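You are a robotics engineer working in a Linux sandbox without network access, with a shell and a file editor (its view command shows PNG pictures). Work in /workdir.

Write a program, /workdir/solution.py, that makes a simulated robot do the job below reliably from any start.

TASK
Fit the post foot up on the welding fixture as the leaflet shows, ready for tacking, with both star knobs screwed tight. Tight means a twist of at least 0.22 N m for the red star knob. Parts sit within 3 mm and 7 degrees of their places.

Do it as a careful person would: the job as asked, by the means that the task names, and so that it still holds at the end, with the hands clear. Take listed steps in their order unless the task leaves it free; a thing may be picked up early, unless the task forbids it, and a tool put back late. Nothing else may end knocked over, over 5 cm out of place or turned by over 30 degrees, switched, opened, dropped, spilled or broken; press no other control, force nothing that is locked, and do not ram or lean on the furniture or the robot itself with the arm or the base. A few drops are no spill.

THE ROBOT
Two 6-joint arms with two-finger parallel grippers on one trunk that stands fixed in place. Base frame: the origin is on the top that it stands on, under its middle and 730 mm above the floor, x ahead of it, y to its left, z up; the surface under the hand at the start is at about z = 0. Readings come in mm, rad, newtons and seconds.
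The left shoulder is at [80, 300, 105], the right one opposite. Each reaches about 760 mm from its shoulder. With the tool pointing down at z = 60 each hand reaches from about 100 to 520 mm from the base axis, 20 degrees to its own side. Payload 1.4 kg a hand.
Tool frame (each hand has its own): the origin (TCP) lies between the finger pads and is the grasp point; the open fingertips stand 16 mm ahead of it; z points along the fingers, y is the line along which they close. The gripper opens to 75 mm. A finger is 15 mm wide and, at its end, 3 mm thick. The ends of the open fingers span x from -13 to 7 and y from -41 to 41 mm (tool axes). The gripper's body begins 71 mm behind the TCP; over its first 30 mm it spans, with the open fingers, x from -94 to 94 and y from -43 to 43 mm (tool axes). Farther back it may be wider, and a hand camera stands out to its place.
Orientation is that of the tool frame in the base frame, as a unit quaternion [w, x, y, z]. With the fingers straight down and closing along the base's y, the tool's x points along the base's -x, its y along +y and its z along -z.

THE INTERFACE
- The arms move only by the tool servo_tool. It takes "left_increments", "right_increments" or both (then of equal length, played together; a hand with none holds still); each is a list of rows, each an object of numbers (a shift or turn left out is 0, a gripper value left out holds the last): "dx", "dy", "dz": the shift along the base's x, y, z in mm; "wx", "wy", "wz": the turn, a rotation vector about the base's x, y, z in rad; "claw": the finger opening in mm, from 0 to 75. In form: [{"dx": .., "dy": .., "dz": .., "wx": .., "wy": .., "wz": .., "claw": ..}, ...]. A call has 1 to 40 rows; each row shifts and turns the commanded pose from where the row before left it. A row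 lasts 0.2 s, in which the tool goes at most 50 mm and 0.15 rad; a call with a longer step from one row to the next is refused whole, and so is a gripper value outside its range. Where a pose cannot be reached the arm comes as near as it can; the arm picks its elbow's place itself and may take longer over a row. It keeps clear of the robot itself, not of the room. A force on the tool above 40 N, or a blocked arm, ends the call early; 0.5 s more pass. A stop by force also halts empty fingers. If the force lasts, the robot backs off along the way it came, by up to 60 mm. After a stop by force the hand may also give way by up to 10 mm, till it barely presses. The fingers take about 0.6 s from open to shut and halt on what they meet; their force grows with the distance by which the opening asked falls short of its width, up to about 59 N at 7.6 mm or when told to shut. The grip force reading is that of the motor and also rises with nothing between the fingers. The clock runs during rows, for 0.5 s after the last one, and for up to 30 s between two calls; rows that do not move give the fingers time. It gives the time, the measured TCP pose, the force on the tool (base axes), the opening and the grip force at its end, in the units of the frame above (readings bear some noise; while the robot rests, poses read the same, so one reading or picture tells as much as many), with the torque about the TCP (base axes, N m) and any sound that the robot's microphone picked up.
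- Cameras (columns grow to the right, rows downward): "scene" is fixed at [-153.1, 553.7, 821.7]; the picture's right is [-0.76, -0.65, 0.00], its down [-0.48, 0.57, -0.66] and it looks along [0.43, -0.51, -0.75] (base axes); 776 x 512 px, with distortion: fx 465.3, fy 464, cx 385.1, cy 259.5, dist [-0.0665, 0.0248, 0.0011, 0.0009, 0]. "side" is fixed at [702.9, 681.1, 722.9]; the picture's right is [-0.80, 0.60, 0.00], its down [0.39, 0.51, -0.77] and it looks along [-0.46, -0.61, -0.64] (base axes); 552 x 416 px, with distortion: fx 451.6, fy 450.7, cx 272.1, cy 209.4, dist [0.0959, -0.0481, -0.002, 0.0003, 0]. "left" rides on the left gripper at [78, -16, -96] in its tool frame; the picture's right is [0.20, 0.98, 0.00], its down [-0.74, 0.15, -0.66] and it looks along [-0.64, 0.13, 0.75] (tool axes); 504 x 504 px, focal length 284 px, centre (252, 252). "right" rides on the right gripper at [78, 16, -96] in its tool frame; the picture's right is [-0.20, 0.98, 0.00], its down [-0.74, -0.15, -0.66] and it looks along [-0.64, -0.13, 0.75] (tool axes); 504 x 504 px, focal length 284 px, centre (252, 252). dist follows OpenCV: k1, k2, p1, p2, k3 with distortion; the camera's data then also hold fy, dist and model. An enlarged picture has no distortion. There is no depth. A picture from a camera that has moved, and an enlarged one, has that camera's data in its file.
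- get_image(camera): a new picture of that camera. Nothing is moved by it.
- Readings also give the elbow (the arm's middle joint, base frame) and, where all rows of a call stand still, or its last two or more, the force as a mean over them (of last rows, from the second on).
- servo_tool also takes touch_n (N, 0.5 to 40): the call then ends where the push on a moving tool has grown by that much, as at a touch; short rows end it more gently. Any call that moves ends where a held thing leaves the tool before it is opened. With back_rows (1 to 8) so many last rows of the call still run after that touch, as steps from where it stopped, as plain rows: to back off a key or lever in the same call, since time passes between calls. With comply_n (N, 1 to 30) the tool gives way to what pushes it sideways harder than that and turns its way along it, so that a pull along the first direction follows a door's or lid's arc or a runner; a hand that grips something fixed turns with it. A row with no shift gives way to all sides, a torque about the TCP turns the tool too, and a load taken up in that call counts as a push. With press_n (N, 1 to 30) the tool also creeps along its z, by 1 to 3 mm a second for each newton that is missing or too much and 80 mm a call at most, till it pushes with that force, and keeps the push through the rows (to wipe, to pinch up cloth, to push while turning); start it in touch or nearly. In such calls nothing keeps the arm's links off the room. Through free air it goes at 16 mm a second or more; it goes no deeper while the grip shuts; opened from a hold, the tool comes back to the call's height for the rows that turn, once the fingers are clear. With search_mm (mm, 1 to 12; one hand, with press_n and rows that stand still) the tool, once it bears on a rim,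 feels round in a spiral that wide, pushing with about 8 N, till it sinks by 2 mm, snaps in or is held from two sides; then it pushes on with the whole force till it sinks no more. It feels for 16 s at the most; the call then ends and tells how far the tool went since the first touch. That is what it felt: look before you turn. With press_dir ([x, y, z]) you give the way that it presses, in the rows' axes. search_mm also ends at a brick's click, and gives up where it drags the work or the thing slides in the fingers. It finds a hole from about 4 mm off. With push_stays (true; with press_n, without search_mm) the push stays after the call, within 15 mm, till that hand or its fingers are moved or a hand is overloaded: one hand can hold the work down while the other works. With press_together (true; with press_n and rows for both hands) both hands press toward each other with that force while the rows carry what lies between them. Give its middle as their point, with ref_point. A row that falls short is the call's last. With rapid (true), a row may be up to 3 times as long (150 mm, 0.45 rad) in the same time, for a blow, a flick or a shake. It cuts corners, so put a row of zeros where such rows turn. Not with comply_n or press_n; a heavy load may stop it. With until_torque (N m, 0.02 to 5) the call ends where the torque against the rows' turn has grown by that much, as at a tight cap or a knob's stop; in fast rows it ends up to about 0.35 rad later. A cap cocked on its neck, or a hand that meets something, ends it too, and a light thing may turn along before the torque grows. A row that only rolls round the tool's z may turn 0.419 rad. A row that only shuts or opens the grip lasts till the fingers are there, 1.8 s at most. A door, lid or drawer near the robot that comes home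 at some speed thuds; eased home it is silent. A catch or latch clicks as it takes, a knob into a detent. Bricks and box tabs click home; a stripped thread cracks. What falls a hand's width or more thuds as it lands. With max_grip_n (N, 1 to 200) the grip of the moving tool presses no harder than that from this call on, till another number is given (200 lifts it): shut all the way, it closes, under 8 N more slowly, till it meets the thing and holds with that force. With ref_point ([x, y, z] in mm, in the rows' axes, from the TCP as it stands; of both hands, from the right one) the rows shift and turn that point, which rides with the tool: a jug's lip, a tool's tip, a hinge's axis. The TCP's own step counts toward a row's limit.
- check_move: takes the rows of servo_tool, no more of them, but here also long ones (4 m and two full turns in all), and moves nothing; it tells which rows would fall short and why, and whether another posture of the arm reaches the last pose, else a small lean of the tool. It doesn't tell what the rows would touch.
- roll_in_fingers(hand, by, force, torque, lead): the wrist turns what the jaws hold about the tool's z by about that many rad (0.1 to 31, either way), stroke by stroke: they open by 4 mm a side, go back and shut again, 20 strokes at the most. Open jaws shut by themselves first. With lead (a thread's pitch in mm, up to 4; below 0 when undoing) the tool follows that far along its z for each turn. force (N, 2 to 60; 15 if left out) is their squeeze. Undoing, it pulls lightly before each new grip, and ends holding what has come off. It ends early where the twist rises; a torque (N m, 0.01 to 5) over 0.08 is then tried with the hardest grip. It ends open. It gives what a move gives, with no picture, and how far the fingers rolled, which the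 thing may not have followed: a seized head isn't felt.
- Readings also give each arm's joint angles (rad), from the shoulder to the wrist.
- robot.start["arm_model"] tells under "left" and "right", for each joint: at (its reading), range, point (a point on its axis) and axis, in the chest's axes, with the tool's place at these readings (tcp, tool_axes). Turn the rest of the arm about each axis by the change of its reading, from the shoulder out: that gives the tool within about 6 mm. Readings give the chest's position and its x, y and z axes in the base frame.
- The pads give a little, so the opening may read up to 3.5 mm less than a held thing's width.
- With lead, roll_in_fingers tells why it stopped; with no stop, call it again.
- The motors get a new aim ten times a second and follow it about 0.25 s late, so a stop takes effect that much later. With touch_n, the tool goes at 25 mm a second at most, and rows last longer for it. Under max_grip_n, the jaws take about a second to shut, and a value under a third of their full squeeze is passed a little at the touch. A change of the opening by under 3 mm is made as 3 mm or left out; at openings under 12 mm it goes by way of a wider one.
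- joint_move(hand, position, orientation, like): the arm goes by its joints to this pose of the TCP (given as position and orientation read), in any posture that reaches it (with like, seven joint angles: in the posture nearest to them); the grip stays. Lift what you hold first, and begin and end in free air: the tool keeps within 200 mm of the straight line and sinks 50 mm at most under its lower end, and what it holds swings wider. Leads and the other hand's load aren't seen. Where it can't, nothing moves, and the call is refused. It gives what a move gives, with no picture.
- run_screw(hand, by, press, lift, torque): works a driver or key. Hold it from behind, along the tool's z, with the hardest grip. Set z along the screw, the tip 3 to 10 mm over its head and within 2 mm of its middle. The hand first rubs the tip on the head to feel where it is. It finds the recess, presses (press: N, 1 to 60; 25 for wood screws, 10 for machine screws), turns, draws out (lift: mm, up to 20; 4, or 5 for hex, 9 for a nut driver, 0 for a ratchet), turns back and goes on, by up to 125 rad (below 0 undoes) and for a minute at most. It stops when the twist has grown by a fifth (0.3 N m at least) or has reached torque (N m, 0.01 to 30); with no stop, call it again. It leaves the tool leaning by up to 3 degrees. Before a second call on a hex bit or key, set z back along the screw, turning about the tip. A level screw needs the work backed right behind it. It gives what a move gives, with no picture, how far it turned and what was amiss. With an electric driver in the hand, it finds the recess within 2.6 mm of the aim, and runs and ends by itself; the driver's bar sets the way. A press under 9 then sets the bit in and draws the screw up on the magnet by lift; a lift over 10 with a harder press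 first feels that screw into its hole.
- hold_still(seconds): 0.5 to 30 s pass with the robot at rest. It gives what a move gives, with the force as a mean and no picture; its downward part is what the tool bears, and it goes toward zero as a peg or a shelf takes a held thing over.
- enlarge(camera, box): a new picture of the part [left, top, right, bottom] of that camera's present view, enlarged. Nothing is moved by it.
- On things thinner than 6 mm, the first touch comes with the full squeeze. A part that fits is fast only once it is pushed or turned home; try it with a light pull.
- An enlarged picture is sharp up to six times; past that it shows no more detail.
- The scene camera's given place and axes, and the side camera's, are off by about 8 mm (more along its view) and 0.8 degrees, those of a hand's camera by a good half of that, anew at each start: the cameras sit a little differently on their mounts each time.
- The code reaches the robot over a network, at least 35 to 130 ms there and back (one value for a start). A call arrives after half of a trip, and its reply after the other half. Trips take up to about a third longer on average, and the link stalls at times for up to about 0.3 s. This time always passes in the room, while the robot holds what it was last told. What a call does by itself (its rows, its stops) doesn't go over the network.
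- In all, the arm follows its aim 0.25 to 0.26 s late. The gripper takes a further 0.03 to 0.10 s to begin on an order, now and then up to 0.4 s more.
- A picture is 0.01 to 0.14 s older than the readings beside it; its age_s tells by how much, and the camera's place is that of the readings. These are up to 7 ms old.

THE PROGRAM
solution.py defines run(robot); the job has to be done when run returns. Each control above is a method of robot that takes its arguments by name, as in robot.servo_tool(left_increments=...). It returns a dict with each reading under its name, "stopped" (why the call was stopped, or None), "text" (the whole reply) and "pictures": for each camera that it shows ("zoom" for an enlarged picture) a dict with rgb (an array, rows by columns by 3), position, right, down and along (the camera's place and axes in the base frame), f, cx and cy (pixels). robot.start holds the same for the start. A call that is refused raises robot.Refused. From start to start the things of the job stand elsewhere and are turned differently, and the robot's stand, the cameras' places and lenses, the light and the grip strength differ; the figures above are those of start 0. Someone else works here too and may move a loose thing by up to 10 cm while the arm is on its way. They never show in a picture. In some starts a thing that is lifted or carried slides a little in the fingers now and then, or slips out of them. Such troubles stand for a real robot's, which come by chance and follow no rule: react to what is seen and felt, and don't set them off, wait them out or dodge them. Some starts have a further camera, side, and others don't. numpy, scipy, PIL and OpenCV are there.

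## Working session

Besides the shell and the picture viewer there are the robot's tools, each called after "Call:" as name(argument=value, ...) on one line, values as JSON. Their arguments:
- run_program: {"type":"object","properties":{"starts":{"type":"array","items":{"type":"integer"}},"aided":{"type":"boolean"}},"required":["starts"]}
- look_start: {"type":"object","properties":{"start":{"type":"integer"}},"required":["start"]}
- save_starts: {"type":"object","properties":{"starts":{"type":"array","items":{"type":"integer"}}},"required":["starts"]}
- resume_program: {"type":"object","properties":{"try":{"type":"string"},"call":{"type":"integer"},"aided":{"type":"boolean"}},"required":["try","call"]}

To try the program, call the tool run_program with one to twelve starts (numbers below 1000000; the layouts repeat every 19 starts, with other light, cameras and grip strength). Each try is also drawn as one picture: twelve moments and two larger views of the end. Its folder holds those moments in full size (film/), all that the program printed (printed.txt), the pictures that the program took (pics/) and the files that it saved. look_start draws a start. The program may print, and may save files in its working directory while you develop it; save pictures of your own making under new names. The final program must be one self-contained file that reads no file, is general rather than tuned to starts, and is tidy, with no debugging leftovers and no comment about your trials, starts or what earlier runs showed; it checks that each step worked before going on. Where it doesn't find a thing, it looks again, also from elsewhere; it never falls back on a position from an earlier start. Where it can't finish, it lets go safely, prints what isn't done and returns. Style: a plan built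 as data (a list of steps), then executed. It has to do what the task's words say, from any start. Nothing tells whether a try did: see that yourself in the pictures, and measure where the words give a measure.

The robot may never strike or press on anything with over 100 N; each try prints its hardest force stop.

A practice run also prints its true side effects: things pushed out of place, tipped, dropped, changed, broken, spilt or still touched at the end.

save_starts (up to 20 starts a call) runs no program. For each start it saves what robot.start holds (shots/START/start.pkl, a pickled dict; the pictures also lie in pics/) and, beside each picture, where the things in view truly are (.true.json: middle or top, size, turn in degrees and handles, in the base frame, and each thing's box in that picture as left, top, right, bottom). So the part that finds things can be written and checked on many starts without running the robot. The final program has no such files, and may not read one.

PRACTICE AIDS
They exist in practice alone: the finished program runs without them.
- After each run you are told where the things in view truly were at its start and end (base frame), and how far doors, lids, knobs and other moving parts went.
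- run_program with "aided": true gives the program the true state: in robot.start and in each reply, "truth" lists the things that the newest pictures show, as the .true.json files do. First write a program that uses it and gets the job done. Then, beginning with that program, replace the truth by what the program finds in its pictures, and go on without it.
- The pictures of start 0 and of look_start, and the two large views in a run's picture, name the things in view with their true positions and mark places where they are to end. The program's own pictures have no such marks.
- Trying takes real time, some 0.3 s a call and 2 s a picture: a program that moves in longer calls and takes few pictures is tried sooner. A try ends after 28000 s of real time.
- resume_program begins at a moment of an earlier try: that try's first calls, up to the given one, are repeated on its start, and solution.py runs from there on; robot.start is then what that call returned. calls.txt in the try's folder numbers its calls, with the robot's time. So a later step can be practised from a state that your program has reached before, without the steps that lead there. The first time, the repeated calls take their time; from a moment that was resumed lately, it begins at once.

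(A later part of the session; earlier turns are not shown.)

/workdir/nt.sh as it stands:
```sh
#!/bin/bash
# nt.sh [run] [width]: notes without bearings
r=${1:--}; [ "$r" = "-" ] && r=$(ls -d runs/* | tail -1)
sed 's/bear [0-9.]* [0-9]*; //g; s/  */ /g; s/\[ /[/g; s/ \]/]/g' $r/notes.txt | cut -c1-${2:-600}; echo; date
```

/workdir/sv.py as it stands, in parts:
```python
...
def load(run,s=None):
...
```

```bash
cd /workdir && cat src/g_arm.py src/k_steps.py src/m_main.py dev.py devlog.py x8.py
```

```text
# ---------------------------------------------------------------- the arms

GRIP = 40
FELL_SHORT = "it fell short of its aim"
ROW_KEYS = ("dx", "dy", "dz", "wx", "wy", "wz")
ERROR_SPREAD = np.r_[[6.] * 3, [1.5 * DEG] * 3, [2 * DEG] * 3, [3 * DEG, 5 * DEG], [4.] * 3, [.4 * DEG] * 3]


@functools.lru_cache(None)
def hand_points(hand, opening):
    """Points all over the hand, and how many margins each has to keep."""
    fingers = fingers_shape(opening, 5.)
    tips = fingers.corners[fingers.corners[:, 2] > 0]
    camera = apply(MOUNTS[hand], list(itertools.product((-13, 13), (-13, 13), (-24, 1))))
    bracket = np.linspace((4, 0, -108), apply(MOUNTS[hand], (0, 0, -18)), 5)
    belly = list(itertools.product((-76, -56, -36, -16), (-24, 0, 24), (-66,)))
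    points = np.r_[tips, fingers.samples[:, :3], body_shape(opening).samples[:, :3], belly, camera, bracket]
    points = points[(points[:, 2] > -125) | (points[:, 2] < -190)]
    return points, np.where(points[:, 2] < -25, 2, 1)


class Arm:
    """One arm. Angles are those of the motors; poses are true ones, by the errors that calibration has found."""

    def __init__(self, robot, hand, world):
        self.robot, self.hand, self.world, self.other = robot, hand, world, None
        self.load = self.grasp = self.meant = self.width = None
        self.set_errors(np.zeros(len(ERROR_SPREAD)))
        self.note(robot.start)
        self.command = self.reading
        self.rest = self.home = joints(hand, pose(shoulder(hand)) @ turn(EZ, 8 * SIDE[hand]) @ shift(190, 0, 190) @ turn(EY, -20) @ DOWN)

    def set_errors(self, errors):
        """The errors are a nudge of the arm's foot, offsets of five joints, and a nudge of the camera."""
        foot = pose(shoulder(self.hand))
        self.errors, self.base = errors, nudge(foot, errors[:6]) @ inv(foot)
        self.offsets, self.mount = np.r_[0, errors[6:11]], nudge(MOUNTS[self.hand], errors[11:])

    def note(self, reply):
        self.reading = pose(reply[self.hand + "_position"], from_quaternion(reply[self.hand + "_orientation"]))
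        self.q, self.opening = joints(self.hand, self.reading), reply[self.hand + "_gripper_width"]
        self.force = np.array(reply[self.hand + "_contact_force"])
        if self.load:
            self.load.T = self.tool() @ inv(self.grasp)

    def tool(self, q=None):
        return self.base @ forward(self.hand, (self.q if q is None else q) + self.offsets)

    def solve(self, T):
        return joints(self.hand, inv(self.base) @ T) - self.offsets

    def camera_jacobian(self, q):
        """The camera's pose, and its nudge for each of the errors."""
        T, points, axes = chain(self.hand, q + self.offsets)
        T = self.base @ T
        camera = T @ self.mount
        points = np.r_[[apply(self.base, shoulder(self.hand))] * 3, apply(self.base, points[1:]), [camera[:3, 3]] * 3]
        axes = np.r_[np.eye(3), axes[1:] @ self.base[:3, :3].T, T[:3, :3].T]
        turns = np.c_[cross(axes, camera[:3, 3] - points), axes]
        return camera, np.r_[np.eye(3, 6), turns[:8], np.c_[T[:3, :3].T, np.zeros((3, 3))], turns[8:]].T

    def rods(self, q=None):
        """The foot, upper arm, forearm, wrist and hand."""
        T, p, _ = chain(self.hand, self.q if q is None else q)
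        p = apply(self.base, np.concatenate([p[..., :5, :], T[..., None, :3, 3]], -2))
        return [Rod(p[..., i, :], p[..., i + 1, :], radius) for i, radius in enumerate((44, 44, 48, 40, 75))]

    def blockers(self, margin=2.):
        T, opening = self.tool(), round(self.opening)
        return [(fingers_shape(opening), T, margin), (body_shape(opening), T, margin)] + [
            (rod, SAME, margin) for rod in self.rods()[:3]]

    def room(self, q, opening, relief, extra=None, others=None):
        """For each of a stack of postures, the margins that the hand keeps: 0 is too few, 3 is all.
        The other arm is at home unless its rods are given."""
        points, needed = hand_points(self.hand, round(opening))
        if extra is not None:
            points, needed = np.r_[points, extra], np.r_[needed, np.ones(len(extra), int)]
        placed = apply(self.tool(q).astype(np.float32), points.astype(np.float32))
        kept = relief.room(placed)
        rods = self.rods(q)
        near = np.min([rod.distance(placed[:, ::5]).min(1) for rod in rods[:2] + (others or self.other.rods(self.other.home))], 0)
        links = np.concatenate([np.linspace(rod.a, rod.b, 5, axis=1)[:, 1:] for rod in rods[1:4]], 1)
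        return kept.min(1) * (kept >= needed).all(1) * (near > 6) * relief.clears_link(links).all(1)

    # -------- moving

    def call(self, control, **arguments):
        try:
            reply = getattr(self.robot, control)(**arguments)
        except self.robot.Refused as refusal:
            raise Trouble(f"{control} was refused: {refusal}")
        self.note(reply)
        self.other.note(reply)
        return reply

    def send(self, path, claw=None, **options):
        """Play a row for each posture of the path; why it was stopped, if it was."""
        rows = []
        for target in forward(self.hand, np.array(path)):
            d = gap(self.command, target)
            count = int(max(norm(d[:3]) / 48, norm(d[3:]) / .145)) + 1
            step = np.r_[(d[:3] / count).round(1), (d[3:] / count).round(3)]
            for _ in range(count):
                rows.append(dict(zip(ROW_KEYS, step.tolist())))
                self.command = nudge(self.command, step)
        if claw is not None:
            rows[min(len(rows) - 1, 4)]["claw"] = float(np.clip(claw, 0, 75))
        for first in range(0, len(rows), 40):
            reply = self.call("servo_tool", **{self.hand + "_increments": rows[first:first + 40]}, **options)
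            stopped = reply["stopped"] or "out of reach" in reply["text"] and FELL_SHORT
            if stopped or first + 40 >= len(rows) and norm(gap(self.command, self.reading)[:3]) > 40:
                note("SHORT", [l for l in reply["text"].split("\n") if "row" in l])
                self.command = self.reading
                return stopped or FELL_SHORT

    @property
    def aim(self):
        return joints(self.hand, self.command)

    def line(self, start, end, step=12.):
        """Postures along the straight line between two postures, without the first."""
        A = self.tool(start)
        d = gap(A, self.tool(end))
        count = int(max(norm(d[:3]), norm(d[3:]) * 200) / step) + 1
        path = self.solve(np.array([nudge(A, d * (i + 1) / count) for i in range(count)]))
        return list(np.where(slack(path)[:, None] > 0, path, np.linspace(start, end, count + 1)[1:]))

    def friction(self, q):
        """The angles by which friction holds the joints back from their aims."""
        reach = norm(forward(self.hand, q)[:2, 3] - shoulder(self.hand)[:2]) * (1 + .7 * (self.load.kind.mass if self.load else 0))
        return (np.array([5.5, 8, 11, 9, 15, 14.5]) + reach * np.array([0, .036, .022, .014, 0, 0])) / 1000

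    def shake(self, q, swings=7):
        """A dying swing round a posture, from just over the joints' friction to under it."""
        swing = self.friction(q) * [1, 1, -1, 1, 1, 1]
        return [q + swing * size * (-1) ** i for i, size in enumerate(np.linspace(1.25, .55, swings)) for _ in range(2)] + [q]

    def dip(self, high, low):
        """Rise to one posture and sink to a lower one, each joint pushed past its friction; the miss."""
        push = self.friction(high) * np.where(low < high - .004, -1, 1)
        self.follow([high - 1.4 * push] * 3 + list(np.linspace(high, low, 4)[1:] + push))
        return gap(forward(self.hand, low), self.reading)

    def allow_for(self, miss):
        """Take it that the arm will miss its next aims by as much."""
        self.command = nudge(self.command, miss)

    def glide(self, q, step=12., claw=None, landing=False, free=True):
        """Go straight to a posture."""
        if not slack(q) > -.02:
            raise Trouble("a pose is out of reach")
        self.follow(self.line(self.aim, q, step), claw, landing, free)

    def follow(self, path, claw=None, landing=False, free=True):
        """A landing ends in a dying shake that frees the joints from their friction.
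        What a free hand is then still off is its sag, for which later moves allow."""
        stopped = self.send(path + self.shake(path[-1]) if landing else path, claw)
        if stopped:
            raise Trouble(f"the {self.hand} arm was stopped: {stopped}")
        if landing:
            self.miss = gap(self.command, self.reading)
            self.allow_for(self.miss * free * (1 if norm(self.miss[:3]) > 2.5 else .5))

    def set_claw(self, opening):
        """Work the fingers alone; 0 shuts them on what is between them."""
        self.call("servo_tool", **{self.hand + "_increments": [{"claw": float(min(opening, 75))}, {}]}, max_grip_n=GRIP)

    def settle(self, q, within=1.2, step=12., claw=None):
        for _ in range(4):
            self.glide(q, step, claw, landing=True)
            if norm(self.miss[:3]) < within and norm(self.miss[3:]) < .01 * within:
                return

    def raised(self, q, height):
        """The posture up to that much straight above q; where the reach ends, the shoulder lifts the rest."""
        T = self.tool(q)
        for share in (1, .75, .5, .25, 0):
            above = self.solve(shift(z=height * share) @ T) if share else q.copy()
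            if slack(above) > .02 and above[2] > min(q[2] - .1, .8) or not share:
                above[1] -= height * (1 - share) / max(norm(T[:2, 3] - shoulder(self.hand)[:2]), 150)
                return above

    def route(self, goal, opening):
        """A path up, across and down that clears all known things."""
        relief, start = self.world.relief(), self.aim
        held = apply(inv(self.grasp), self.load.shape.corners) if self.load else None
        points = hand_points(self.hand, round(opening))[0]
        points = points if held is None else np.r_[points, held]
        for up, down in sorted(itertools.product((0, 25, 50, 85, 130, 190), repeat=2), key=sum):
            a, b = self.raised(start, up), self.raised(goal, down)
            dense = np.linspace(a, b, int(np.abs(b - a).max() / .02) + 2)
            placed = apply(self.tool(dense), points)
            travelled = np.linalg.norm(placed[:, 0] - placed[0, 0], axis=1)
            to_go = np.linalg.norm(placed[:, 0] - placed[-1, 0], axis=1)
            needed = np.minimum(np.minimum(travelled, to_go) * .4, 16)
            above = (placed[..., 2] - np.maximum(relief.height(placed), self.world.unseen)).min(1)
            if (above > needed).all() and self.room(dense, opening, relief, held, self.other.rods(self.other.aim)).all():
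                break
        else:
            raise Trouble("no clear path")
        pace = .1 if self.load else .14
        count = int(1.4 * max(np.abs(b - a).max(), np.abs(b - a)[3:].sum() / 1.5) / pace) + 2
        across = [a + (b - a) * (1 - math.cos(math.pi * (i + 1) / count)) / 2 for i in range(count)]
        return (self.line(start, a, 20.) + [a] if up else []) + across + ([b] + self.line(b, goal, 15.) if down else [])

    def travel(self, q, claw=None, landing=False):
        if not slack(q) > -.02:
            raise Trouble("a pose is out of reach")
        for last in (False, True):
            try:
                return self.follow(self.route(q, max(self.opening, claw or 0)), claw, landing)
            except Trouble as trouble:
                if last or FELL_SHORT not in str(trouble):
                    raise

    def rest_at(self, q):
        if np.abs(self.aim - q).max() > .1:
            self.travel(q, claw=None if self.load else 75)

    def stand_by(self):
        """Draw back and watch the fixture."""
        self.rest_at(self.rest)

    def give_way(self, q):
        """Draw back as far as is needed for the other arm to go to the posture q."""
        way = np.linspace(self.other.aim, self.other.raised(q, 60), 12)
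        points = apply(self.other.tool(np.r_[way, [q]]), hand_points(self.other.hand, 75)[0][::5]).reshape(-1, 3)
        if min(rod.distance(points).min() for rod in self.rods(self.rest)) < 45:
            self.rest_at(self.home)
        elif np.abs(self.aim - self.home).max() > .1:
            self.stand_by()

    # -------- looking

    def watch(self, point):
        """From now on, rest with the camera turned to this point."""
        turns = np.array(list(itertools.product((0, 25 * SIDE[self.hand]), [0], [0], range(-30, 11, 10), range(-60, 61, 10), range(-110, 111, 10))))
        q = self.home + turns * DEG
        q, turns = (table[self.room(q, 75, self.world.relief()) == 3] for table in (q, turns))
        sight = unit(apply(np.linalg.inv(self.tool(q) @ self.mount), [point])[:, 0])
        cost = np.linalg.norm(sight - unit([0, -.42, 1]), axis=1) + np.abs(turns) @ [.002, 0, 0, .002, .003, .0005]
        cost += np.maximum(210 - np.linalg.norm(self.tool(q)[:, :2, 3] - point[:2], axis=1), 0) / 120
        self.rest = q[np.argmin(cost + 9 * (slack(q) < .1))]

    def look(self, point=None, span=None):
        """A picture from this hand; given a point, enlarged to show a span of so many millimetres round it."""
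        camera = self.tool() @ self.mount
        local = apply(inv(camera), point) if point is not None else None
        half = 252 if local is None else int(np.clip(142 * span / max(local[2], 1), 45, 252))
        if half > 235:
            reply = self.robot.get_image(camera=self.hand)
        else:
            u, v = np.clip(local[:2] / local[2] * 284 + 252, half, 504 - half).astype(int).tolist()
            reply = self.robot.enlarge(camera=self.hand, box=[u - half, v - half, u + half, v + half])
        view = View(next(iter(reply["pictures"].values())))
        view.arm, view.q, view.opening, view.T = self, self.q, self.opening, camera
        view.other_q, view.other_opening = self.other.q, self.other.opening
        view.hands = view.blockers = self.blockers() + self.other.blockers(3.)
        return view


# ---------------------------------------------------------------- the plan

class Step:
    """A part's place on the fixture, how far it slides down into it, the kinds of parts that guide it there,
    and the twist to which it is screwed."""

    def __init__(self, kind, x, y, z, yaw=0, depth=13., guides=(), twist=0.):
        self.kind, self.place = kind, shift(x, y, z) @ turn(EZ, yaw)
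        self.depth, self.guides, self.twist = depth, guides, twist
        self.name = f"the {kind.name} at ({x}, {y})"


PLAN = [
    Step(BAR, 0, 30, 0), Step(BAR, 0, -30, 0),
    Step(POST, 0, 120, 0), Step(POST, 0, -120, 0),
    Step(PIN, 0, 60, 0), Step(PIN, 0, -60, 0),
    Step(SOLE, 0, 0, 14, depth=18.),
    Step(STRAP, 0, 90, 22, depth=20.), Step(STRAP, 0, -90, 22, yaw=180, depth=20.),
    Step(KNOB, 0, 90, 34, depth=8., twist=.36), Step(KNOB, 0, -90, 34, depth=8., twist=.36),
    Step(GUSSET, 0, 35, 22, yaw=180, depth=7., guides=(SOLE,)), Step(GUSSET, 0, -35, 22, depth=7., guides=(SOLE,)),
    Step(CHEEK, 15, 0, 22, depth=7., guides=(SOLE,)), Step(CHEEK, -15, 0, 22, depth=7., guides=(SOLE,)),
    Step(WEB, 0, 17, 22, yaw=90, depth=50., guides=(CHEEK,)), Step(WEB, 0, -17, 22, yaw=90, depth=50., guides=(CHEEK,)),
    Step(CROWN, 0, 0, 72, depth=9., guides=(WEB,)),
    Step(PIPE, 0, 0, 22, depth=56., guides=(CROWN,)),
]


def run(robot):
    world = World()
    arms = [Arm(robot, hand, world) for hand in SIDE]
    arms[0].other, arms[1].other = arms[1], arms[0]
    survey = Survey(arms, world)
    fitter = Fitter(arms, world, survey)
    try:
        survey.explore()
        for step in PLAN:
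            fitter.carry_out(step)
    except Trouble as trouble:
        print("Stopped:", trouble)
    for arm in arms:
        arm.stand_by()

import time,os,traceback
KINDS={k.name:k for k in (BAR,POST,PIN,SOLE,STRAP,KNOB,GUSSET,CHEEK,WEB,CROWN,PIPE)}
def restore014(world,arms,s):
    run=f'/workdir/runs/014_start{s}'; D=pickle.load(open(run+'/survey.pkl','rb'))
    for a,e in zip(arms,D['errors']): a.set_errors(e)
    world.set_fixture(D['F'])
    for n,T in pickle.load(open(run+'/found.pkl','rb')):
        t=world.add(LEAFLET,T,name=n) if n=='leaflet' else world.add(KINDS[n].shape,T,KINDS[n])
        if t.kind in (CHEEK,WEB,GUSSET): t.depth=12.
    world.unseen=60
    for a in arms: a.watch(apply(world.fixture,(0,0,40)))
def snapshot(world,arms):
    return dict(F=world.fixture,unseen=world.unseen,arms=[(a.errors,a.command,a.rest) for a in arms],
      things=[(t.name,t.T,t.depth,t.step and PLAN.index(t.step)) for t in world.things if t.kind or t.name=='leaflet'])
def restore(world,arms,S):
    world.set_fixture(S['F']); world.unseen=S['unseen']
    for a,(e,c,r) in zip(arms,S['arms']): a.set_errors(e); a.command=c; a.rest=r
    for n,T,d,s in S['things']:
        t=world.add(LEAFLET,T,name=n) if n=='leaflet' else world.add(KINDS[n].shape,T,KINDS[n])
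        t.depth=d; t.step=None if s is None else PLAN[s]
def save_views(V,name):
    pickle.dump([dict(png=cv2.imencode('.png',v.rgb)[1],f=v.f,c=v.centre,T=v.T,hand=v.arm.hand,q=v.q,oq=v.other_q,op=v.opening,oop=v.other_opening) for v in V],open(name,'wb'))
def run(robot):
    robot=Logger(robot); world=World(); arms=[Arm(robot,h,world) for h in SIDE]; arms[0].other,arms[1].other=arms[1],arms[0]
    survey=Survey(arms,world); fitter=Fitter(arms,world,survey); CK={}; base=0; first=0
    try:
        if RESUME and RESUME[0].startswith('014'): restore014(world,arms,int(RESUME[0].split('start')[1])); base=RESUME[1]
        elif RESUME:
            base,S=pickle.load(open(f'/workdir/runs/{RESUME[0]}/ckpt.pkl','rb'))[RESUME[1]]; first=RESUME[1]; restore(world,arms,S)
        else:
            try: survey.explore()
            finally: save_views(survey.views,'views.pkl')
            note('found',[(t.name.split()[-1],round(float(t.merit),2)) for t in world.things if t.kind in LOOSE],len(survey.views),round(time.process_time()))
        for i,step in list(enumerate(PLAN))[first:UPTO]:
            CK[i]=(base+len(robot.log)-1,snapshot(world,arms)); pickle.dump(CK,open('ckpt.pkl','wb'))
            note(f'\n@{i} call {CK[i][0]} t {robot.clock:.0f}'); fitter.carry_out(step)
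        CK[UPTO]=(base+len(robot.log)-1,snapshot(world,arms)); pickle.dump(CK,open('ckpt.pkl','wb'))
        note(f'\n@{UPTO} call {CK[UPTO][0]} t {robot.clock:.0f}')
        for arm in arms: arm.stand_by()
    except Trouble as t: print('TROUBLE',t)
    except Exception: print(traceback.format_exc()[-900:])
    finally: robot.save()

import pickle
NOTES=open('notes.txt','w'); KEPT=[]
def note(*a): print(*a,end='; ',file=NOTES,flush=True)
def fmt(d): return '['+' '.join(f'{x:.1f}' for x in np.r_[d[:3],np.degrees(d[3:])])+']'
def keep(views,items):
    for v in views:
        im=(255*(v.rgb/255.)**.7).astype(np.uint8)
        for shape,T in items:
            o=Outline(v,[(shape,SAME)],T,5000)
            if len(o.points):
                uv,n,l=o.project(T); off,w=v.peaks(uv,n,2); hit=(w*np.exp(-.5*(off/1.2)**2)).max(1)
                for p,h in zip(uv,hit): cv2.circle(im,tuple(int(x) for x in np.round(p*16)),12,(0,255,0) if h>.4 else (255,0,255),-1,cv2.LINE_AA,4)
        cv2.imwrite(f'fit{len(KEPT):03d}.jpg',im[:,:,::-1]); note(f'#{len(KEPT)}')
        KEPT.append(dict(jpg=cv2.imencode('.png',v.rgb)[1],f=v.f,c=v.centre,T=v.T,hand=v.arm.hand,q=v.q,oq=v.other_q,op=v.opening,oop=v.other_opening,
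             things=[(t.name,t.T,t.holder and t.holder.hand) for t in v.arm.world.things],item=[(next((t.name for t in v.arm.world.things if t.shape is s),None),T) for s,T in items],errors=(v.arm.errors,v.arm.other.errors)))
class Logger:
    def __init__(s,robot):
        s.clock=0; s._r=robot; s.start=robot.start; s.Refused=robot.Refused; s.log=[('start',{},{k:v for k,v in robot.start.items() if k!='pictures'})]
    def __getattr__(s,n):
        f=getattr(s._r,n)
        def g(**k):
            r=f(**k); s.log.append((n,k,{a:b for a,b in r.items() if a!='pictures'}))
            s.clock=r.get('clock',s.clock)
            if r.get('stopped'): note('STOP',r['stopped'])
            return r
        return g
    def save(s):
        pickle.dump(s.log,open('log.pkl','wb')); pickle.dump(KEPT,open('kept.pkl','wb'))
np.set_printoptions(linewidth=200,suppress=True)

def test_put(self, thing, move, goal, depth, twist=0.):
    arm=move.arm; goal = nearest_like(thing.kind, goal, move.tool @ inv(arm.meant)); drift=SAME
    def posture(height,spot=(0,0),yaw=0): return arm.solve(drift @ shift(*spot,depth + height) @ goal @ turn(EZ,yaw) @ arm.grasp)
    def landed(): return (inv(drift)@thing.T)[:3,3]-goal[:3,3]-EZ*depth
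    def txt(r): return [l for l in r["text"].split("\n") if not l.startswith(("left_", "right_", "chest", "truth", "clock"))]
    arm.other.stand_by(); arm.travel(posture(17)); arm.allow_for(arm.dip(posture(17), posture(10)))
    views, drift = self.both_views(arm, thing.middle - 5 * EZ, 110); self.see_load(arm, views, drift)
    for i in range(10):
        arm.dip(posture(4),posture(-7)); t=landed(); note('\ndip',t.round(1),arm.force)
        if i>=5 and norm(t[:2])<.6: break
        arm.allow_for(np.r_[.5*t[:2],0,0,0,0])
    arm.glide(posture(-7),landing=True,free=False); note('\nshaken',landed().round(1),np.degrees(arm.q).round())
    keep([arm.other.look(thing.middle,70)],[])
    for k in range(7):
        r=arm.call("roll_in_fingers", hand=arm.hand, by=6.3, force=20., torque=twist, lead=1.25); arm.command=arm.reading
        note('\nroll',r['clock'],landed().round(1),arm.opening,np.degrees(arm.q).round(),r[arm.hand+'_moment'],txt(r)); keep([arm.other.look(thing.middle,70)],[])
        if r['stopped']: break
    raise Exception('end')
Fitter.put=test_put
```

```bash
cd /workdir && cat src/j_plan.py && ./nt.sh - 260
```

```text
# ---------------------------------------------------------------- choosing grasps and moves

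PAD = np.array([(x, 0, z) for z in range(-11, 14, 2) for x in range(5, -12, -2) if x > -6.5 - (14 - z) * .85], float)
GAP, LIFT, BACK_OFF = 5., 22., 85.
PARKING_COST, PASSING_COST = 4., 9.
Move = collections.namedtuple("Move", "cost action arm tool grasp width more", defaults=[None] * 4)
SKEWS = np.array([shift(z=9) @ turn(EX, angle) @ shift(z=-9) for angle in (-24, -12, 12, 24)])


def hand_distance(hand, opening, points):
    """How far points in the tool's frame are from the hand."""
    camera = np.linalg.norm(points - apply(MOUNTS[hand], (0, 0, -12)), axis=-1) - 24
    return np.min([fingers_shape(round(opening)).distance(points), body_shape(round(opening)).distance(points), camera], 0)


@functools.lru_cache(None)
def grasps(kind):
    """The ways to hold a part: tool poses in its frame, the widths gripped, and costs that rise as the pads bear less."""
    table = []
    for axis, width, points in kind.grips:
        sides = (1,) if len(kind.symmetries) > 1 and not axis[2] else (1, -1)
        for point, side, angle, depth in itertools.product(points, sides, range(0, 360, 10), (13, 10, 6, 1)):
            z = rot(axis * angle * DEG) @ (EX if axis[2] else -EZ)
            G = pose(point - depth * z, np.array([cross(axis * side, z), axis * side, z]).T)
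            bearing = PAD[np.all([kind.shape.distance(apply(G, PAD + EY * s * (width / 2 - 1.2))) < 0 for s in (1, -1)], 0)]
            if len(bearing) >= 9 and hand_distance("left", width + 2 * GAP, apply(inv(G), kind.skin[::3])).min() > 3:
                leverage = norm(apply(G, bearing.mean(0)) - kind.shape.middle)
                table.append((G, width, 14 / len(bearing) + 2 / bearing.std(0).max() + leverage / 60))
    return tuple(np.array(column) for column in zip(*table))


def strain(*postures):
    """The cost of postures by their nearness to the joints' stops."""
    margin = np.min([slack(q) for q in postures], 0)
    return np.where(margin > .045, .08 / (np.abs(margin) + .02), np.inf)


class Holds:
    """Ways for one arm to hold a part, each with the cost of its moves so far and the first one's tool pose and grasp."""

    def __init__(self, arm, kind, G, width, cost, first=None):
        keep = np.isfinite(cost)
        self.arm, self.kind, self.G, self.width, self.cost = arm, kind, G[keep], width[keep], cost[keep]
        self.first, self.least = None if first is None else first[keep], cost.min(initial=np.inf)

    def dearer(self, extra, first=None):
        return Holds(self.arm, self.kind, self.G, self.width, self.cost + extra, self.first if first is None else first)

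    def through(self, T, rise, relief, watched=False, skew=SAME):
        """Those of them with which the part can be at the pose T, and that much above it."""
        arm, held = self.arm, self.kind.symmetries[:, None] @ self.G
        tools = T @ held @ skew
        q = arm.solve(tools)
        tilt = np.arccos(np.clip(-tools[..., 2, 2], -1, 1))
        costs = np.where(tilt < 1.75, strain(q, arm.solve(shift(z=rise) @ tools)) + tilt ** 2, np.inf)
        costs += (5 if watched else 1.5) * np.maximum(.55 + tools[..., 2, :3] @ arm.mount[:3, 2], 0)
        others = arm.other.rods(arm.other.rest if watched else arm.other.home)
        for width in np.unique(self.width):
            chosen = np.isfinite(costs) & (self.width == width)
            if chosen.any():
                costs[chosen] += np.array([np.inf, 1.2, .3, 0])[arm.room(q[chosen], width + 2 * GAP, relief, others=others)]
        best, each = costs.argmin(0), np.arange(len(self.G))
        return self.dearer(costs[best, each], np.stack([tools, held], 2)[best, each] if self.first is None else None)

    def move(self, action):
        if not len(self.G):
            return Move(np.inf, action, self.arm)
        best = self.cost.argmin()
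        return Move(self.least, action, self.arm, *self.first[best], self.width[best])


def parkings(kind, world, relief):
    """Free places between the arms to put a part down, with the depth to which it goes in."""
    F = world.fixture
    slots = [(F @ step.place, step.depth) for step in PLAN if step.kind is kind and kind in (GUSSET, CHEEK, WEB)]
    places = [(T, depth) for T, depth in slots if relief.ground(T[:3, 3]) < T[2, 3] + 2]
    if kind in (BAR, POST, PIN):
        spots = [shift(x, y) @ turn(EZ, yaw) for y in range(-150, 151, 30) for x, yaw in
                 (((-60, 90), (60, 90), (-30, 0)) if kind is BAR else ((-60, 0), (60, 0)))]
        spots = [(F @ T, 13., DECK) for T in spots if np.abs(apply(T, kind.shape.corners)[:, 1]).max() < 165]
    else:
        rests = kind.rests[:2 if kind is GUSSET else 1]
        spots = [(shift(x, y) @ turn(EZ, yaw) @ rest, 0., 0.) for x in range(130, 470, 35) for y in range(-120, 121, 40)
                 for rest in rests for yaw in range(0, 360 // (len(kind.symmetries) if rest[2, 2] > .9 else 1), 45)]
    for T, depth, level in sorted(spots, key=lambda spot: max(norm(spot[0][:3, 3] - shoulder(hand)) for hand in SIDE)):
        outline = (apply(T, kind.skin)[:, None] + np.c_[circle(6, sides=4), np.zeros(4)]).reshape(-1, 3)
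        if relief.height(outline).max() < level + 6 and len(places) < (8 if kind.round else 32):
            places.append((T, depth))
    return places


MEETINGS = np.array([pose((x, 0, z), from_quaternion(q)) for x, z in ((250, 230), (330, 230), (290, 290))
                     for q in unit(np.random.default_rng(2).normal(size=(1200, 4)))])


def hands_apart(giver, A, giver_width, taker, B, taker_width):
    """How far two hands at the poses A and B stay from each other as they come and go."""
    least = np.inf
    for out_a, out_b in ((0, 0), (0, 18), (18, 0), (0, 45), (45, 0)):
        relative = inv(A @ shift(z=-out_a)) @ B @ shift(z=-out_b)
        for one, width, two, width_two, T in ((giver, giver_width, taker, taker_width, relative),
                                              (taker, taker_width, giver, giver_width, inv(relative))):
            points = apply(T, hand_points(two.hand, round(width_two + GAP))[0][::2])
            least = min(least, hand_distance(one.hand, width + GAP, points).min() - GAP / 2)
            if least < 2:
                return least
    return least


def passing(givers, takers, relief, action):
    """The best way to pass the part in the air from one of the givers' holds to one of the takers'."""
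    giver, taker, kind = givers.arm, takers.arm, givers.kind
    best, dice = Move(np.inf, action, giver), np.random.default_rng(3)
    if not len(givers.G) or not len(takers.G):
        return best
    a, b, s = (dice.integers(len(table), size=6000) for table in (givers.G, takers.G, kind.symmetries))
    a, b, s = np.unique([a, b, s], axis=1)
    A, B = givers.G[a], kind.symmetries[s] @ takers.G[b]
    costs = givers.cost[a] + takers.cost[b] + PASSING_COST
    pads = np.linalg.norm(apply(A, [(0, 0, 8)]) - apply(B, [(0, 0, 8)]), axis=2)[:, 0]
    awkward = 2 * np.maximum(dot(A[:, :3, 2], B[:, :3, 2]) + .3, 0) + np.maximum(24 - pads, 0) / 4
    tried, places = 0, MEETINGS @ pose(-kind.shape.middle)
    for i in np.argsort(costs + awkward + dice.uniform(0, 1, len(a)))[:1200]:
        widths = givers.width[a[i]], takers.width[b[i]]
        apart = hands_apart(giver, A[i], widths[0], taker, B[i], widths[1])
        if apart < 2:
            continue
        hands = (giver, places @ A[i], widths[0]), (taker, places @ B[i], widths[1])
        postures = [(arm.solve(tools), arm.solve(tools @ shift(z=-BACK_OFF))) for arm, tools, _ in hands]
        total = costs[i] + 6 / min(apart, 12) + sum(strain(*pair) for pair in postures)
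        total += sum(1.5 * np.maximum(tools[:, :3, 2] @ [0, SIDE[arm.hand], .7] + .6, 0) for arm, tools, _ in hands)
        for m in np.argsort(total)[:3]:
            if total[m] < best.cost and all(arm.room(np.array([q[m] for q in own]), width + 2 * GAP, relief,
                                                     others=arm.other.rods(others[0][m])[:4]).min() == 3
                                            for (arm, _, width), own, others in zip(hands, postures, postures[::-1])):
                first = (hands[0][1][m], A[i]) if givers.first is None else givers.first[a[i]]
                best = Move(total[m], action, giver, *first, widths[0], (B[i], widths[1]))
        tried += 1
        if tried > 60:
            break
    return best


def next_move(arms, world, thing, goal, depth, straight, failures=0):
    """The first move on the cheapest way to get a part to its goal: at once, by putting it down for a new
    grasp, or by passing it from hand to hand. A straight grasp at the goal is one along the part's axis."""
    kind, holder, relief = thing.kind, thing.holder, world.relief(thing)
    G, width, cost = grasps(kind)
    every = [Holds(arm, kind, G, width, cost + np.random.default_rng(failures).uniform(0, max(failures - 1, 0), len(G))) for arm in arms]

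    def finishing(holds):
        slanted = holds.G[:, 2, 2] > -.995
        return holds.dearer(np.where(slanted & straight, np.inf, 0)).through(goal, depth + 8, relief, True)

    def cheapest(moves):
        return min(moves, key=lambda move: move.cost)

    def action(name):
        return name if holder else "pick"

    if holder:
        starts = [Holds(holder, kind, holder.meant[None], np.array([holder.width]), np.zeros(1))]
    else:
        starts = [holds.through(thing.T, max(LIFT, thing.depth + 6), relief) for holds in every]
        if not any(len(holds.G) for holds in starts):
            starts = [holds.through(thing.T, LIFT, relief, skew=skew).dearer(6 * abs(skew[1, 2])) for holds in every for skew in SKEWS]
    best = cheapest(finishing(holds).move(action("seat")) for holds in starts)
    if best.cost < min(holds.least for holds in starts) + PARKING_COST + 2:
        return best
    ends, stops = [finishing(holds) for holds in every], []
    for T, sunk_in in parkings(kind, world, relief):
        arrive = cheapest(holds.through(T, sunk_in + 8, relief, True).move(action("park")) for holds in starts)
        leave = min(holds.through(T, LIFT, relief).least for holds in ends)
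        stops.append((arrive._replace(more=sunk_in), leave, T, sunk_in))
        best = cheapest([best, stops[-1][0]._replace(cost=arrive.cost + leave + PARKING_COST)])
    if best.cost < min(holds.least for holds in starts) + min(holds.least for holds in ends) + PASSING_COST:
        return best
    best = cheapest([best] + [passing(givers, takers, relief, action("hand_over"))
                              for givers in starts for takers in ends if takers.arm is not givers.arm])
    if np.isfinite(best.cost):
        return best
    for _, leave, T, sunk_in in sorted(stops, key=lambda stop: stop[1])[:2]:
        for givers in starts:
            takers = every[arms.index(givers.arm.other)].through(T, sunk_in + 8, relief, True).dearer(leave + PARKING_COST)
            best = cheapest([best, passing(givers, takers, relief, action("hand_over"))])
    for arrive, _, T, _ in sorted(stops, key=lambda stop: stop[0].cost)[:4]:
        for holds, takers in zip(every, ends[::-1]):
            onward = passing(holds.through(T, LIFT, relief), takers, relief, "pick")
            best = cheapest([best, arrive._replace(cost=arrive.cost + PARKING_COST + onward.cost)])
    return best

@9 call 287 t 0; 
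pick star knob left 1.7; seen 0.71 978 [1.8 -0.4 0.0 0.0 -0.0 -0.7]; #0; grip -2.0 [-0.7 0.2 1.2 0.2 -0.4 0.0]; 
seat star knob left 0.3; narrow/wide 0.57 0.57; load 0.57 853 [1.2 -0.2 -1.8 -0.0 0.5 0.2]; #1; #2; 
dip [0.2 -0.1 0.3] [-0.6 -2.6 9.7]; 
dip [0.3 -0.2 0.4] [0.5 -2.6 8.7]; 
dip [0.3 -0.1 0.3] [0.1 -2.6 8.1]; 
dip [0.2 -0.1 0.4] [0.1 -2.6 9.3]; 
dip [0.2 -0.2 0.5] [1.1 -2. 8.]; 
dip [0.2 -0.2 0.5] [1.6 -1.6 8.1]; 
shaken [-0.2 -0.7 0.9] [-53. 24. 83. 74. 1. 60.]; #3; 
roll 1006.0 [7. -4.2 -11.2] 45.5 [-52. 29. 78. 75. 2. 54.] [-0.01, -0.01, 0.05] ['fingers rolled: 6.301', 'strokes: 3']; #4; 
roll 1057.9 [4.7 -4.3 -13.6] 68.6 [-54. 24. 86. 71. 0. 74.] [0.02, 0.0, 0.01] ['fingers rolled: 6.301', 'strokes: 5']; #5; STOP the twist at the wrist rose to the torque asked for; 
roll 1098.8 [-0.7 0.5 -17.4] 74.5 [-40. 23. 89. 71. 1. -93.] [0.01, 0.04, 0.04] ['fingers rolled: 0.017', 'strokes: 2', 'stopped: the twist at the wrist rose to the torque asked for']; #6; 

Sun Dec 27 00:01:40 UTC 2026
```

```bash
cd /workdir && cat src/h_survey.py
```

```text
# ---------------------------------------------------------------- calibration and survey

RINGS = np.array([(-30, -30, 0), (30, -30, 0), (30, 30, 0), (-30, 30, 0), (0, -60, 0), (0, 60, 0)], float)
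LANDMARKS = [(FIXTURE, SAME), (FURNITURE, SAME)]
CAMERA_NOISE = spread(.45, .14)


def lever(offset):
    """Turns a nudge of one pose into the same motion as a nudge of a pose that far from it."""
    A = np.eye(6)
    A[:3, 3:] = np.cross(np.eye(3), offset).T
    return A


def resect(view, points, uv, start, covariance):
    """The pose near start that brings the points to those pixels, and its covariance."""
    T, prior = start, np.linalg.inv(covariance)
    for _ in range(4):
        here = view.pixels(apply(T, points)).ravel()
        J = np.array([view.pixels(apply(nudge(T, d), points)).ravel() - here for d in np.eye(6) * 1e-4]).T * 1e4
        H = J.T @ J + prior
        T = nudge(T, np.linalg.solve(H, J.T @ (uv.ravel() - here) + prior @ gap(T, start)))
    return T, np.linalg.inv(H)


def find_rings(view):
    """The fixture as fitted from its white and yellow rings on, if the picture shows them."""
    x, y = np.meshgrid(np.arange(60, 620, 1.5), np.arange(-520, 520, 1.5), indexing="ij")
    grey = cv2.cvtColor(view.rgb, cv2.COLOR_RGB2GRAY).astype(np.float32)
    flat = np.sqrt(sample(grey, view.pixels(np.dstack([x, y, np.full(x.shape, DECK)]))))
    on, off = (np.sort([np.roll(flat, tuple((offset / 1.5).round().astype(int)), (0, 1))
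                        for offset in circle(radius, sides=10)], 0) for radius in (6.8, 13))
    ringed = on[1] - np.maximum(flat, off[-2])
    peaks = np.argwhere((ringed > .5) & (ringed == cv2.dilate(ringed, np.ones((11, 11)))))
    peaks = tuple(peaks[np.argsort(-ringed[tuple(peaks.T)])[:16]].T)
    model, spots, found = RINGS @ [1, 1j, 0], x[peaks] + 1j * y[peaks], []
    for (a, b), (i, j) in itertools.product(itertools.combinations(spots, 2), itertools.permutations(range(4), 2)):
        factor = (b - a) / (model[j] - model[i])
        if abs(abs(factor) - 1) < .22 and factor.real > .5:
            centre = a - factor * model[i]
            misses = np.abs(centre + factor * model[:, None] - spots)
            near = misses.min(1) < 8
            if near.sum() >= 5:
                found.append((np.minimum(misses.min(1), 8).sum(), centre, factor, near, spots[misses.argmin(1)[near]]))
    if not found:
        return Fit(SAME)
    _, centre, factor, near, spots = min(found, key=lambda entry: entry[0])
    uv = view.pixels(np.c_[spots.real, spots.imag, np.full(len(spots), DECK)])
    T = shift(centre.real, centre.imag, DECK) @ turn(EZ, np.angle(factor, deg=True))
    T, covariance = resect(view, RINGS[near], uv, T, spread([40, 40, 25], 3.5))
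    rough = locate([view], LANDMARKS[:1], T, 2 * covariance + spread(.7, .2), tries=5)
    return refine([view], LANDMARKS, rough.T, rough.T, 2 * covariance, (4, 3))


class Calibration:
    """Finds both arms' errors and the fixture's place from pictures of the fixture and of the fingers."""

    def __init__(self, arms, world):
        self.arms, self.world, self.first = arms, world, world.fixture
        self.sightings, self.count = [], len(ERROR_SPREAD)
        self.prior = np.diag(1 / np.r_[ERROR_SPREAD, ERROR_SPREAD, 40, 40, .2] ** 2)
        self.x, self.covariance = np.zeros(len(self.prior)), np.linalg.inv(self.prior)

    def jacobian(self, arm, q):
        """The camera's pose, and its nudge against the fixture for each unknown."""
        camera, own = arm.camera_jacobian(q)
        J, first = np.zeros((6, len(self.x))), self.arms.index(arm) * self.count
        J[:, first:first + self.count] = own
        J[:, -3:] = -lever(camera[:3, 3] - self.world.fixture[:3, 3])[:, [0, 1, 5]]
        return camera, J

    def doubt(self, arm, q):
        J = self.jacobian(arm, q)[1]
        return J @ self.covariance @ J.T + CAMERA_NOISE

    def add(self, view):
        """Learn from this picture, if it shows the fixture or its furniture well."""
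        F = self.world.fixture
        A = lever(F[:3, 3] - view.eye)
        doubt = A @ self.doubt(view.arm, view.q) @ A.T
        fit = find_rings(view) if np.trace(doubt[:2, :2]) > 20 else Fit(F)
        if fit.share < .6 and np.trace(doubt[:2, :2]) < 200:
            fit = locate([view], LANDMARKS, F, 2 * doubt)
        if fit.share < .6 or fit.length < 450:
            return False
        information = A.T @ fit.information @ A
        self.sightings.append((view.arm, view.q, inv(fit.T) @ view.T,
                               np.linalg.solve(np.eye(6) + information @ CAMERA_NOISE, information)))
        self.solve()
        return True

    def solve(self):
        for _ in range(3):
            H, g = self.prior.copy(), -self.prior @ self.x
            for arm, q, camera, information in self.sightings:
                modelled, J = self.jacobian(arm, q)
                miss = gap(modelled, self.world.fixture @ camera)
                weight = 1 if len(self.sightings) < 12 else min(1, 25 / (miss @ information @ miss + 1e-9)) ** .5
                H, g = H + weight * J.T @ information @ J, g + weight * J.T @ information @ miss
            self.covariance = np.linalg.inv(H)
            self.x = self.x + self.covariance @ g
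            self.world.set_fixture(nudge(self.first, np.r_[self.x[-3:-1], 0, 0, 0, self.x[-1]]))
            for i, arm in enumerate(self.arms):
                arm.set_errors(self.x[i * self.count:(i + 1) * self.count])


def lookouts():
    """High postures from which a hand's camera looks down on the table."""
    planar = []
    for radius, tilt in itertools.product((150, 220, 300, 370), (0, 14)):
        column = joints("left", np.array([shift(60 + radius, 300, z) @ turn(EY, -tilt) @ DOWN for z in range(180, 110, -5)]))
        planar += list(column[slack(column) > .1][:1, 1:4])
    wrists = [(0, 0)] + [(side * s, roll * s) for s in (1, -1) for side, roll in ((0, 45), (0, 90), (-25, 80), (-45, 90), (20, 80))]
    return np.array([[yaw * DEG, *bends, side * DEG, roll * DEG] for bends in planar for yaw in range(-105, 106, 15)
                     for side, roll in wrists])


def in_sight(cameras, points, farthest=420):
    """For each camera pose and point, whether the point shows above the fingers, large and not too slantwise."""
    offsets = (points - cameras[:, None, :3, 3]).astype(np.float32)
    local, distance = offsets @ cameras[:, :3, :3].astype(np.float32), np.linalg.norm(offsets, axis=-1)
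    across, down = local[..., 0] / local[..., 2], local[..., 1] / local[..., 2]
    inside = (local[..., 2] > 0) & (np.abs(across) < .8) & (down > -.8) & (down < -.08)
    return inside & (distance < farthest) & (-offsets[..., 2] > .55 * distance)


class Survey:
    """Chooses and takes the pictures that calibrate the arms and show the table."""

    def __init__(self, arms, world):
        self.arms, self.world, self.views, self.calibration = arms, world, [], None
        self.lookouts = lookouts()

    def free_lookouts(self, arm, floor=105):
        """The lookouts at which the hand is clear of all known things and above any loose part."""
        q = self.lookouts
        points = apply(arm.tool(q), hand_points(arm.hand, 75)[0][::3])
        clear = (points[..., 2] > np.maximum(self.world.relief().height(points) + 30, floor)).all(1)
        clear &= (points[..., 1] * SIDE[arm.hand] > -120).all(1)
        return q[clear][arm.room(q[clear], 75, self.world.relief()) == 3]

    def take(self, arm, q, point=None, span=None):
        arm.other.give_way(q)
        arm.travel(q, claw=75, landing=True)
        return arm.look(point, span)

    def find_fixture(self):
        for (yaw, radius), arm in itertools.product(((-42, 190), (-15, 190), (-60, 215), (-35, 250)), self.arms):
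            T = pose(shoulder(arm.hand)) @ turn(EZ, yaw * SIDE[arm.hand]) @ shift(radius, 0, 150) @ DOWN
            view = self.take(arm, arm.solve(T))
            fit = find_rings(view)
            if fit.share > .6:
                self.world.set_fixture(shift(*fit.T[:2, 3], DECK) @ turn(EZ, rotvec(fit.T[:3, :3])[2] / DEG))
                self.calibration = Calibration(self.arms, self.world)
                self.learn(view)
                return
        raise Trouble("the fixture was not found")

    def calibrate(self, arm, count=7):
        """Look at the rings first, then at the landmarks from the postures that teach the most."""
        calibration, F, q = self.calibration, self.world.fixture, self.free_lookouts(arm)
        cameras = arm.tool(q) @ arm.mount
        marks = apply(F, np.r_[FIXTURE.samples[::25, :3], FURNITURE.samples[::25, :3]])
        shown = in_sight(cameras, marks).mean(1)
        slant = unit(cameras[:, :3, 3] - F[:3, 3])[:, 2]
        ringed = in_sight(cameras, apply(F, 1.7 * RINGS), 600).mean(1) + slant
        fresh = np.ones(len(q), bool)
        for _ in range(2 * count):
            learned = sum(sighting[0] is arm for sighting in calibration.sightings)
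            if learned == count:
                return
            merit = np.where(fresh, ringed if learned < 3 else shown, -1)
            choices = np.argsort(-merit)[:(1, 15, 15, 120)[min(learned, 3)]]
            best = max(choices, key=lambda i: np.linalg.slogdet(calibration.doubt(arm, q[i]))[1])
            fresh &= np.abs(q - q[best]).max(1) > .3
            self.learn(self.take(arm, q[best]))
        raise Trouble(f"the {arm.hand} arm could not be calibrated")

    def cover(self, points, times=2, known=()):
        """New pictures, so that with the known ones each point of the table is seen that many times."""
        choices = [(arm, q) for arm in self.arms for q in self.free_lookouts(arm)]
        cameras = np.array([arm.tool(q) @ arm.mount for arm, q in choices])
        shown = in_sight(cameras, points)
        needed = times - sum(in_sight(view.T[None], points)[0].astype(int) for view in known) + np.zeros(len(points), int)
        chosen = []
        while True:
            gains = shown @ np.maximum(needed, 0).astype(np.float32)
            best = int(np.argmax(gains))
            if gains[best] < max(1, len(points) / 70):
                break
            chosen.append(choices[best])
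            needed = needed - shown[best]
            shown[np.linalg.norm(cameras[:, :3, 3] - cameras[best, :3, 3], axis=1) < 60] = False
        chosen.sort(key=lambda choice: (choice[0].hand, choice[1][0] * SIDE[choice[0].hand]))
        return [self.take(arm, q) for arm, q in chosen]

    def learn(self, *views):
        """Keep the pictures, calibrate with them and give all kept ones their new camera poses."""
        for view in views:
            self.views.append(view)
            self.calibration.add(view)
        for view in self.views:
            view.T = view.arm.tool(view.q) @ view.arm.mount

    def table(self, step=25.):
        points, usable = table_grid(self.world, step)
        return points[usable]

    def explore(self):
        """Calibrate the arms and find the fixture, the leaflet and the parts."""
        world = self.world
        self.find_fixture()
        guess = world.add(leaflet_shape(720), world.fixture @ shift(190, -20, -DECK), name="leaflet")
        for arm in self.arms:
            self.calibrate(arm)
        self.learn(*self.cover(self.table(), 2, self.views))
        world.things.remove(guess)
        world.add(LEAFLET, find_leaflet(self.views, world).T, name="leaflet")
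        self.learn(*self.cover(self.table(), 2, self.views))
        missing = find_racked(self.views, world)
        if not find_loose(self.views, world, missing + LOOSE, self.close_ups):
            world.unseen = 60.
        for arm in self.arms:
            arm.watch(apply(world.fixture, (0, 0, 40)))

    def close_ups(self, point, span, count=2):
        """Enlarged pictures of one place from different sides."""
        choices = [(arm, q) for arm in self.arms for q in self.free_lookouts(arm)]
        cameras = np.array([arm.tool(q) @ arm.mount for arm, q in choices])
        around = point + np.c_[circle(span / 3, sides=6), np.zeros(6)]
        sights, views = unit(cameras[:, :3, 3] - point), []
        worth = in_sight(cameras, around, 520).mean(1) ** 2 * (1.2 - np.abs(sights[:, 2] - .85)) ** 2
        for _ in range(count):
            best = int(np.argmax(worth))
            if worth[best] > .1:
                views.append(self.take(*choices[best], point, span))
            worth *= np.clip(np.linalg.norm(sights - sights[best], axis=1) * 1.6, 0, 1)
        return views

    def search(self, kind, near=None):
        """Look for a part round a place, then farther and farther from it."""
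        points, views = self.table(), []
        for radius in (999, 999) if near is None else (130, 260, 999):
            area = points if near is None else points[np.linalg.norm((points - near)[:, :2], axis=1) < radius]
            views += self.cover(area, 2 if near is not None or not views else 4, views)
            if not find_loose(views, self.world, [kind], self.close_ups, near):
                return self.world.things[-1]
        raise Trouble(f"no {kind.name} was found")
```

```bash
cd /workdir && ls runs/027*/ && cat runs/027*/calls.txt | tail -30 && python3 -c "
import pickle,glob
L=pickle.load(open(glob.glob('runs/027*/log.pkl')[0],'rb'))
for n,k,r in L[-7:]:
    print(n,{a:(b if not isinstance(b,list) else len(b)) for a,b in k.items()},[ (a,b) for a,b in r.items() if a not in ('text','truth') and not a.startswith(('right','chest'))])
print([ (t['name'] if 'name' in t else t) for t in L[-2][2].get('truth',[])][:20])
print(L[-1][2].get('truth',[])[:3])
"
```

```text
calls.txt
ckpt.pkl
film
film.png
fit000.jpg
fit001.jpg
fit002.jpg
fit003.jpg
fit004.jpg
fit005.jpg
fit006.jpg
kept.pkl
log.pkl
notes.txt
pics
printed.txt
solution.py
283 928.1 s servo_tool
284 929.3 s servo_tool
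285 931.1 s servo_tool
286 931.1 s enlarge
287 931.6 s enlarge
288 934.5 s servo_tool
289 943.2 s servo_tool
290 944.8 s servo_tool
291 944.9 s enlarge
292 949.6 s servo_tool
293 951.3 s servo_tool
294 952.7 s servo_tool
295 959.5 s servo_tool
296 961.3 s servo_tool
297 961.4 s enlarge
298 961.5 s enlarge
299 963.8 s servo_tool
300 965.6 s servo_tool
301 967.4 s servo_tool
302 969.2 s servo_tool
303 971.0 s servo_tool
304 972.8 s servo_tool
305 976.8 s servo_tool
306 976.9 s enlarge
307 1006.0 s roll_in_fingers
308 1006.1 s enlarge
309 1057.9 s roll_in_fingers
310 1058.0 s enlarge
311 1098.8 s roll_in_fingers
312 1099.0 s enlarge
enlarge {'camera': 'right', 'box': 4} [('stopped', None), ('5.60 times; it has an f, cx and cy of its own', '')]
roll_in_fingers {'hand': 'left', 'by': 6.3, 'force': 20.0, 'torque': 0.36, 'lead': 1.25} [('stopped', None), ('clock', 1006.0), ('left_position', [308.2, 30.2, 79.7]), ('left_orientation', [-0.02, 0.801, 0.599, -0.014]), ('left_contact_force', [0.1, -1.0, -0.1]), ('left_mean force', [-0.06, -1.47, 0.29]), ('left_moment', [-0.01, -0.01, 0.05]), ('left_gripper_width', 45.5), ('left_finger_force', 0.5), ('left_joint angles', [0.913, 0.511, 0.0, 1.363, 1.309, 1.545, -0.944]), ('left_elbow', [151.0, 182.0, 334.9]), ('fingers rolled', 6.301), ('strokes', 3)]
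enlarge {'camera': 'right', 'box': 4} [('stopped', None), ('5.60 times; it has an f, cx and cy of its own', '')]
roll_in_fingers {'hand': 'left', 'by': 6.3, 'force': 20.0, 'torque': 0.36, 'lead': 1.25} [('stopped', None), ('clock', 1057.9), ('left_position', [306.1, 31.9, 76.8]), ('left_orientation', [-0.009, 0.897, 0.442, -0.005]), ('left_contact_force', [0.3, -1.6, 0.3]), ('left_mean force', [1.46, -1.63, 0.78]), ('left_moment', [0.02, 0.0, 0.01]), ('left_gripper_width', 68.6), ('left_finger_force', 0.0), ('left_joint angles', [0.941, 0.422, 0.0, 1.503, 1.237, 1.562, -1.285]), ('left_elbow', [135.0, 196.1, 346.0]), ('fingers rolled', 6.301), ('strokes', 5)]
enlarge {'camera': 'right', 'box': 4} [('stopped', None), ('5.60 times; it has an f, cx and cy of its own', '')]
roll_in_fingers {'hand': 'left', 'by': 6.3, 'force': 20.0, 'torque': 0.36, 'lead': 1.25} [('stopped', 'the twist at the wrist rose to the torque asked for'), ('clock', 1098.8), ('left_position', [308.4, 30.0, 73.0]), ('left_orientation', [-0.018, -0.443, 0.896, 0.017]), ('left_contact_force', [1.7, -0.2, -0.2]), ('left_mean force', [0.99, -0.94, 0.8]), ('left_moment', [0.01, 0.04, 0.04]), ('left_gripper_width', 74.5), ('left_finger_force', 0.0), ('left_joint angles', [0.698, 0.403, 0.0, 1.55, 1.236, 1.552, 1.614]), ('left_elbow', [155.0, 221.2, 347.9]), ('fingers rolled', 0.017), ('strokes', 2)]
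enlarge {'camera': 'right', 'box': 4} [('stopped', None), ('5.60 times; it has an f, cx and cy of its own', '')]
['slotted sole plate', 'crown plate', 'socket pipe', 'rest bar', 'locating pin', 'heel post', 'clamp strap', 'gusset plate', 'cheek plate', 'web plate', 'rest bar', 'locating pin', 'heel post', 'clamp strap', 'gusset plate', 'cheek plate']
[{'name': 'slotted sole plate', 'centre': [304.0, -66.0, 42.0], 'size': [160.0, 50.0, 8.0], 'yaw': -90.0, 'tilt': 0, 'foot_top_z': [38.0, 46.0]}, {'name': 'crown plate', 'centre': [420.0, -460.0, 17.0], 'size': [70.0, 50.0, 6.0], 'yaw': -90.0, 'tilt': 0, 'foot_top_z': [14.0, 20.0]}, {'name': 'socket pipe', 'centre': [402.0, -62.0, 43.0], 'size': [21.0, 21.0, 85.0], 'yaw': -85.0, 'tilt': 0, 'foot_top_z': [0.0, 85.0]}]
```

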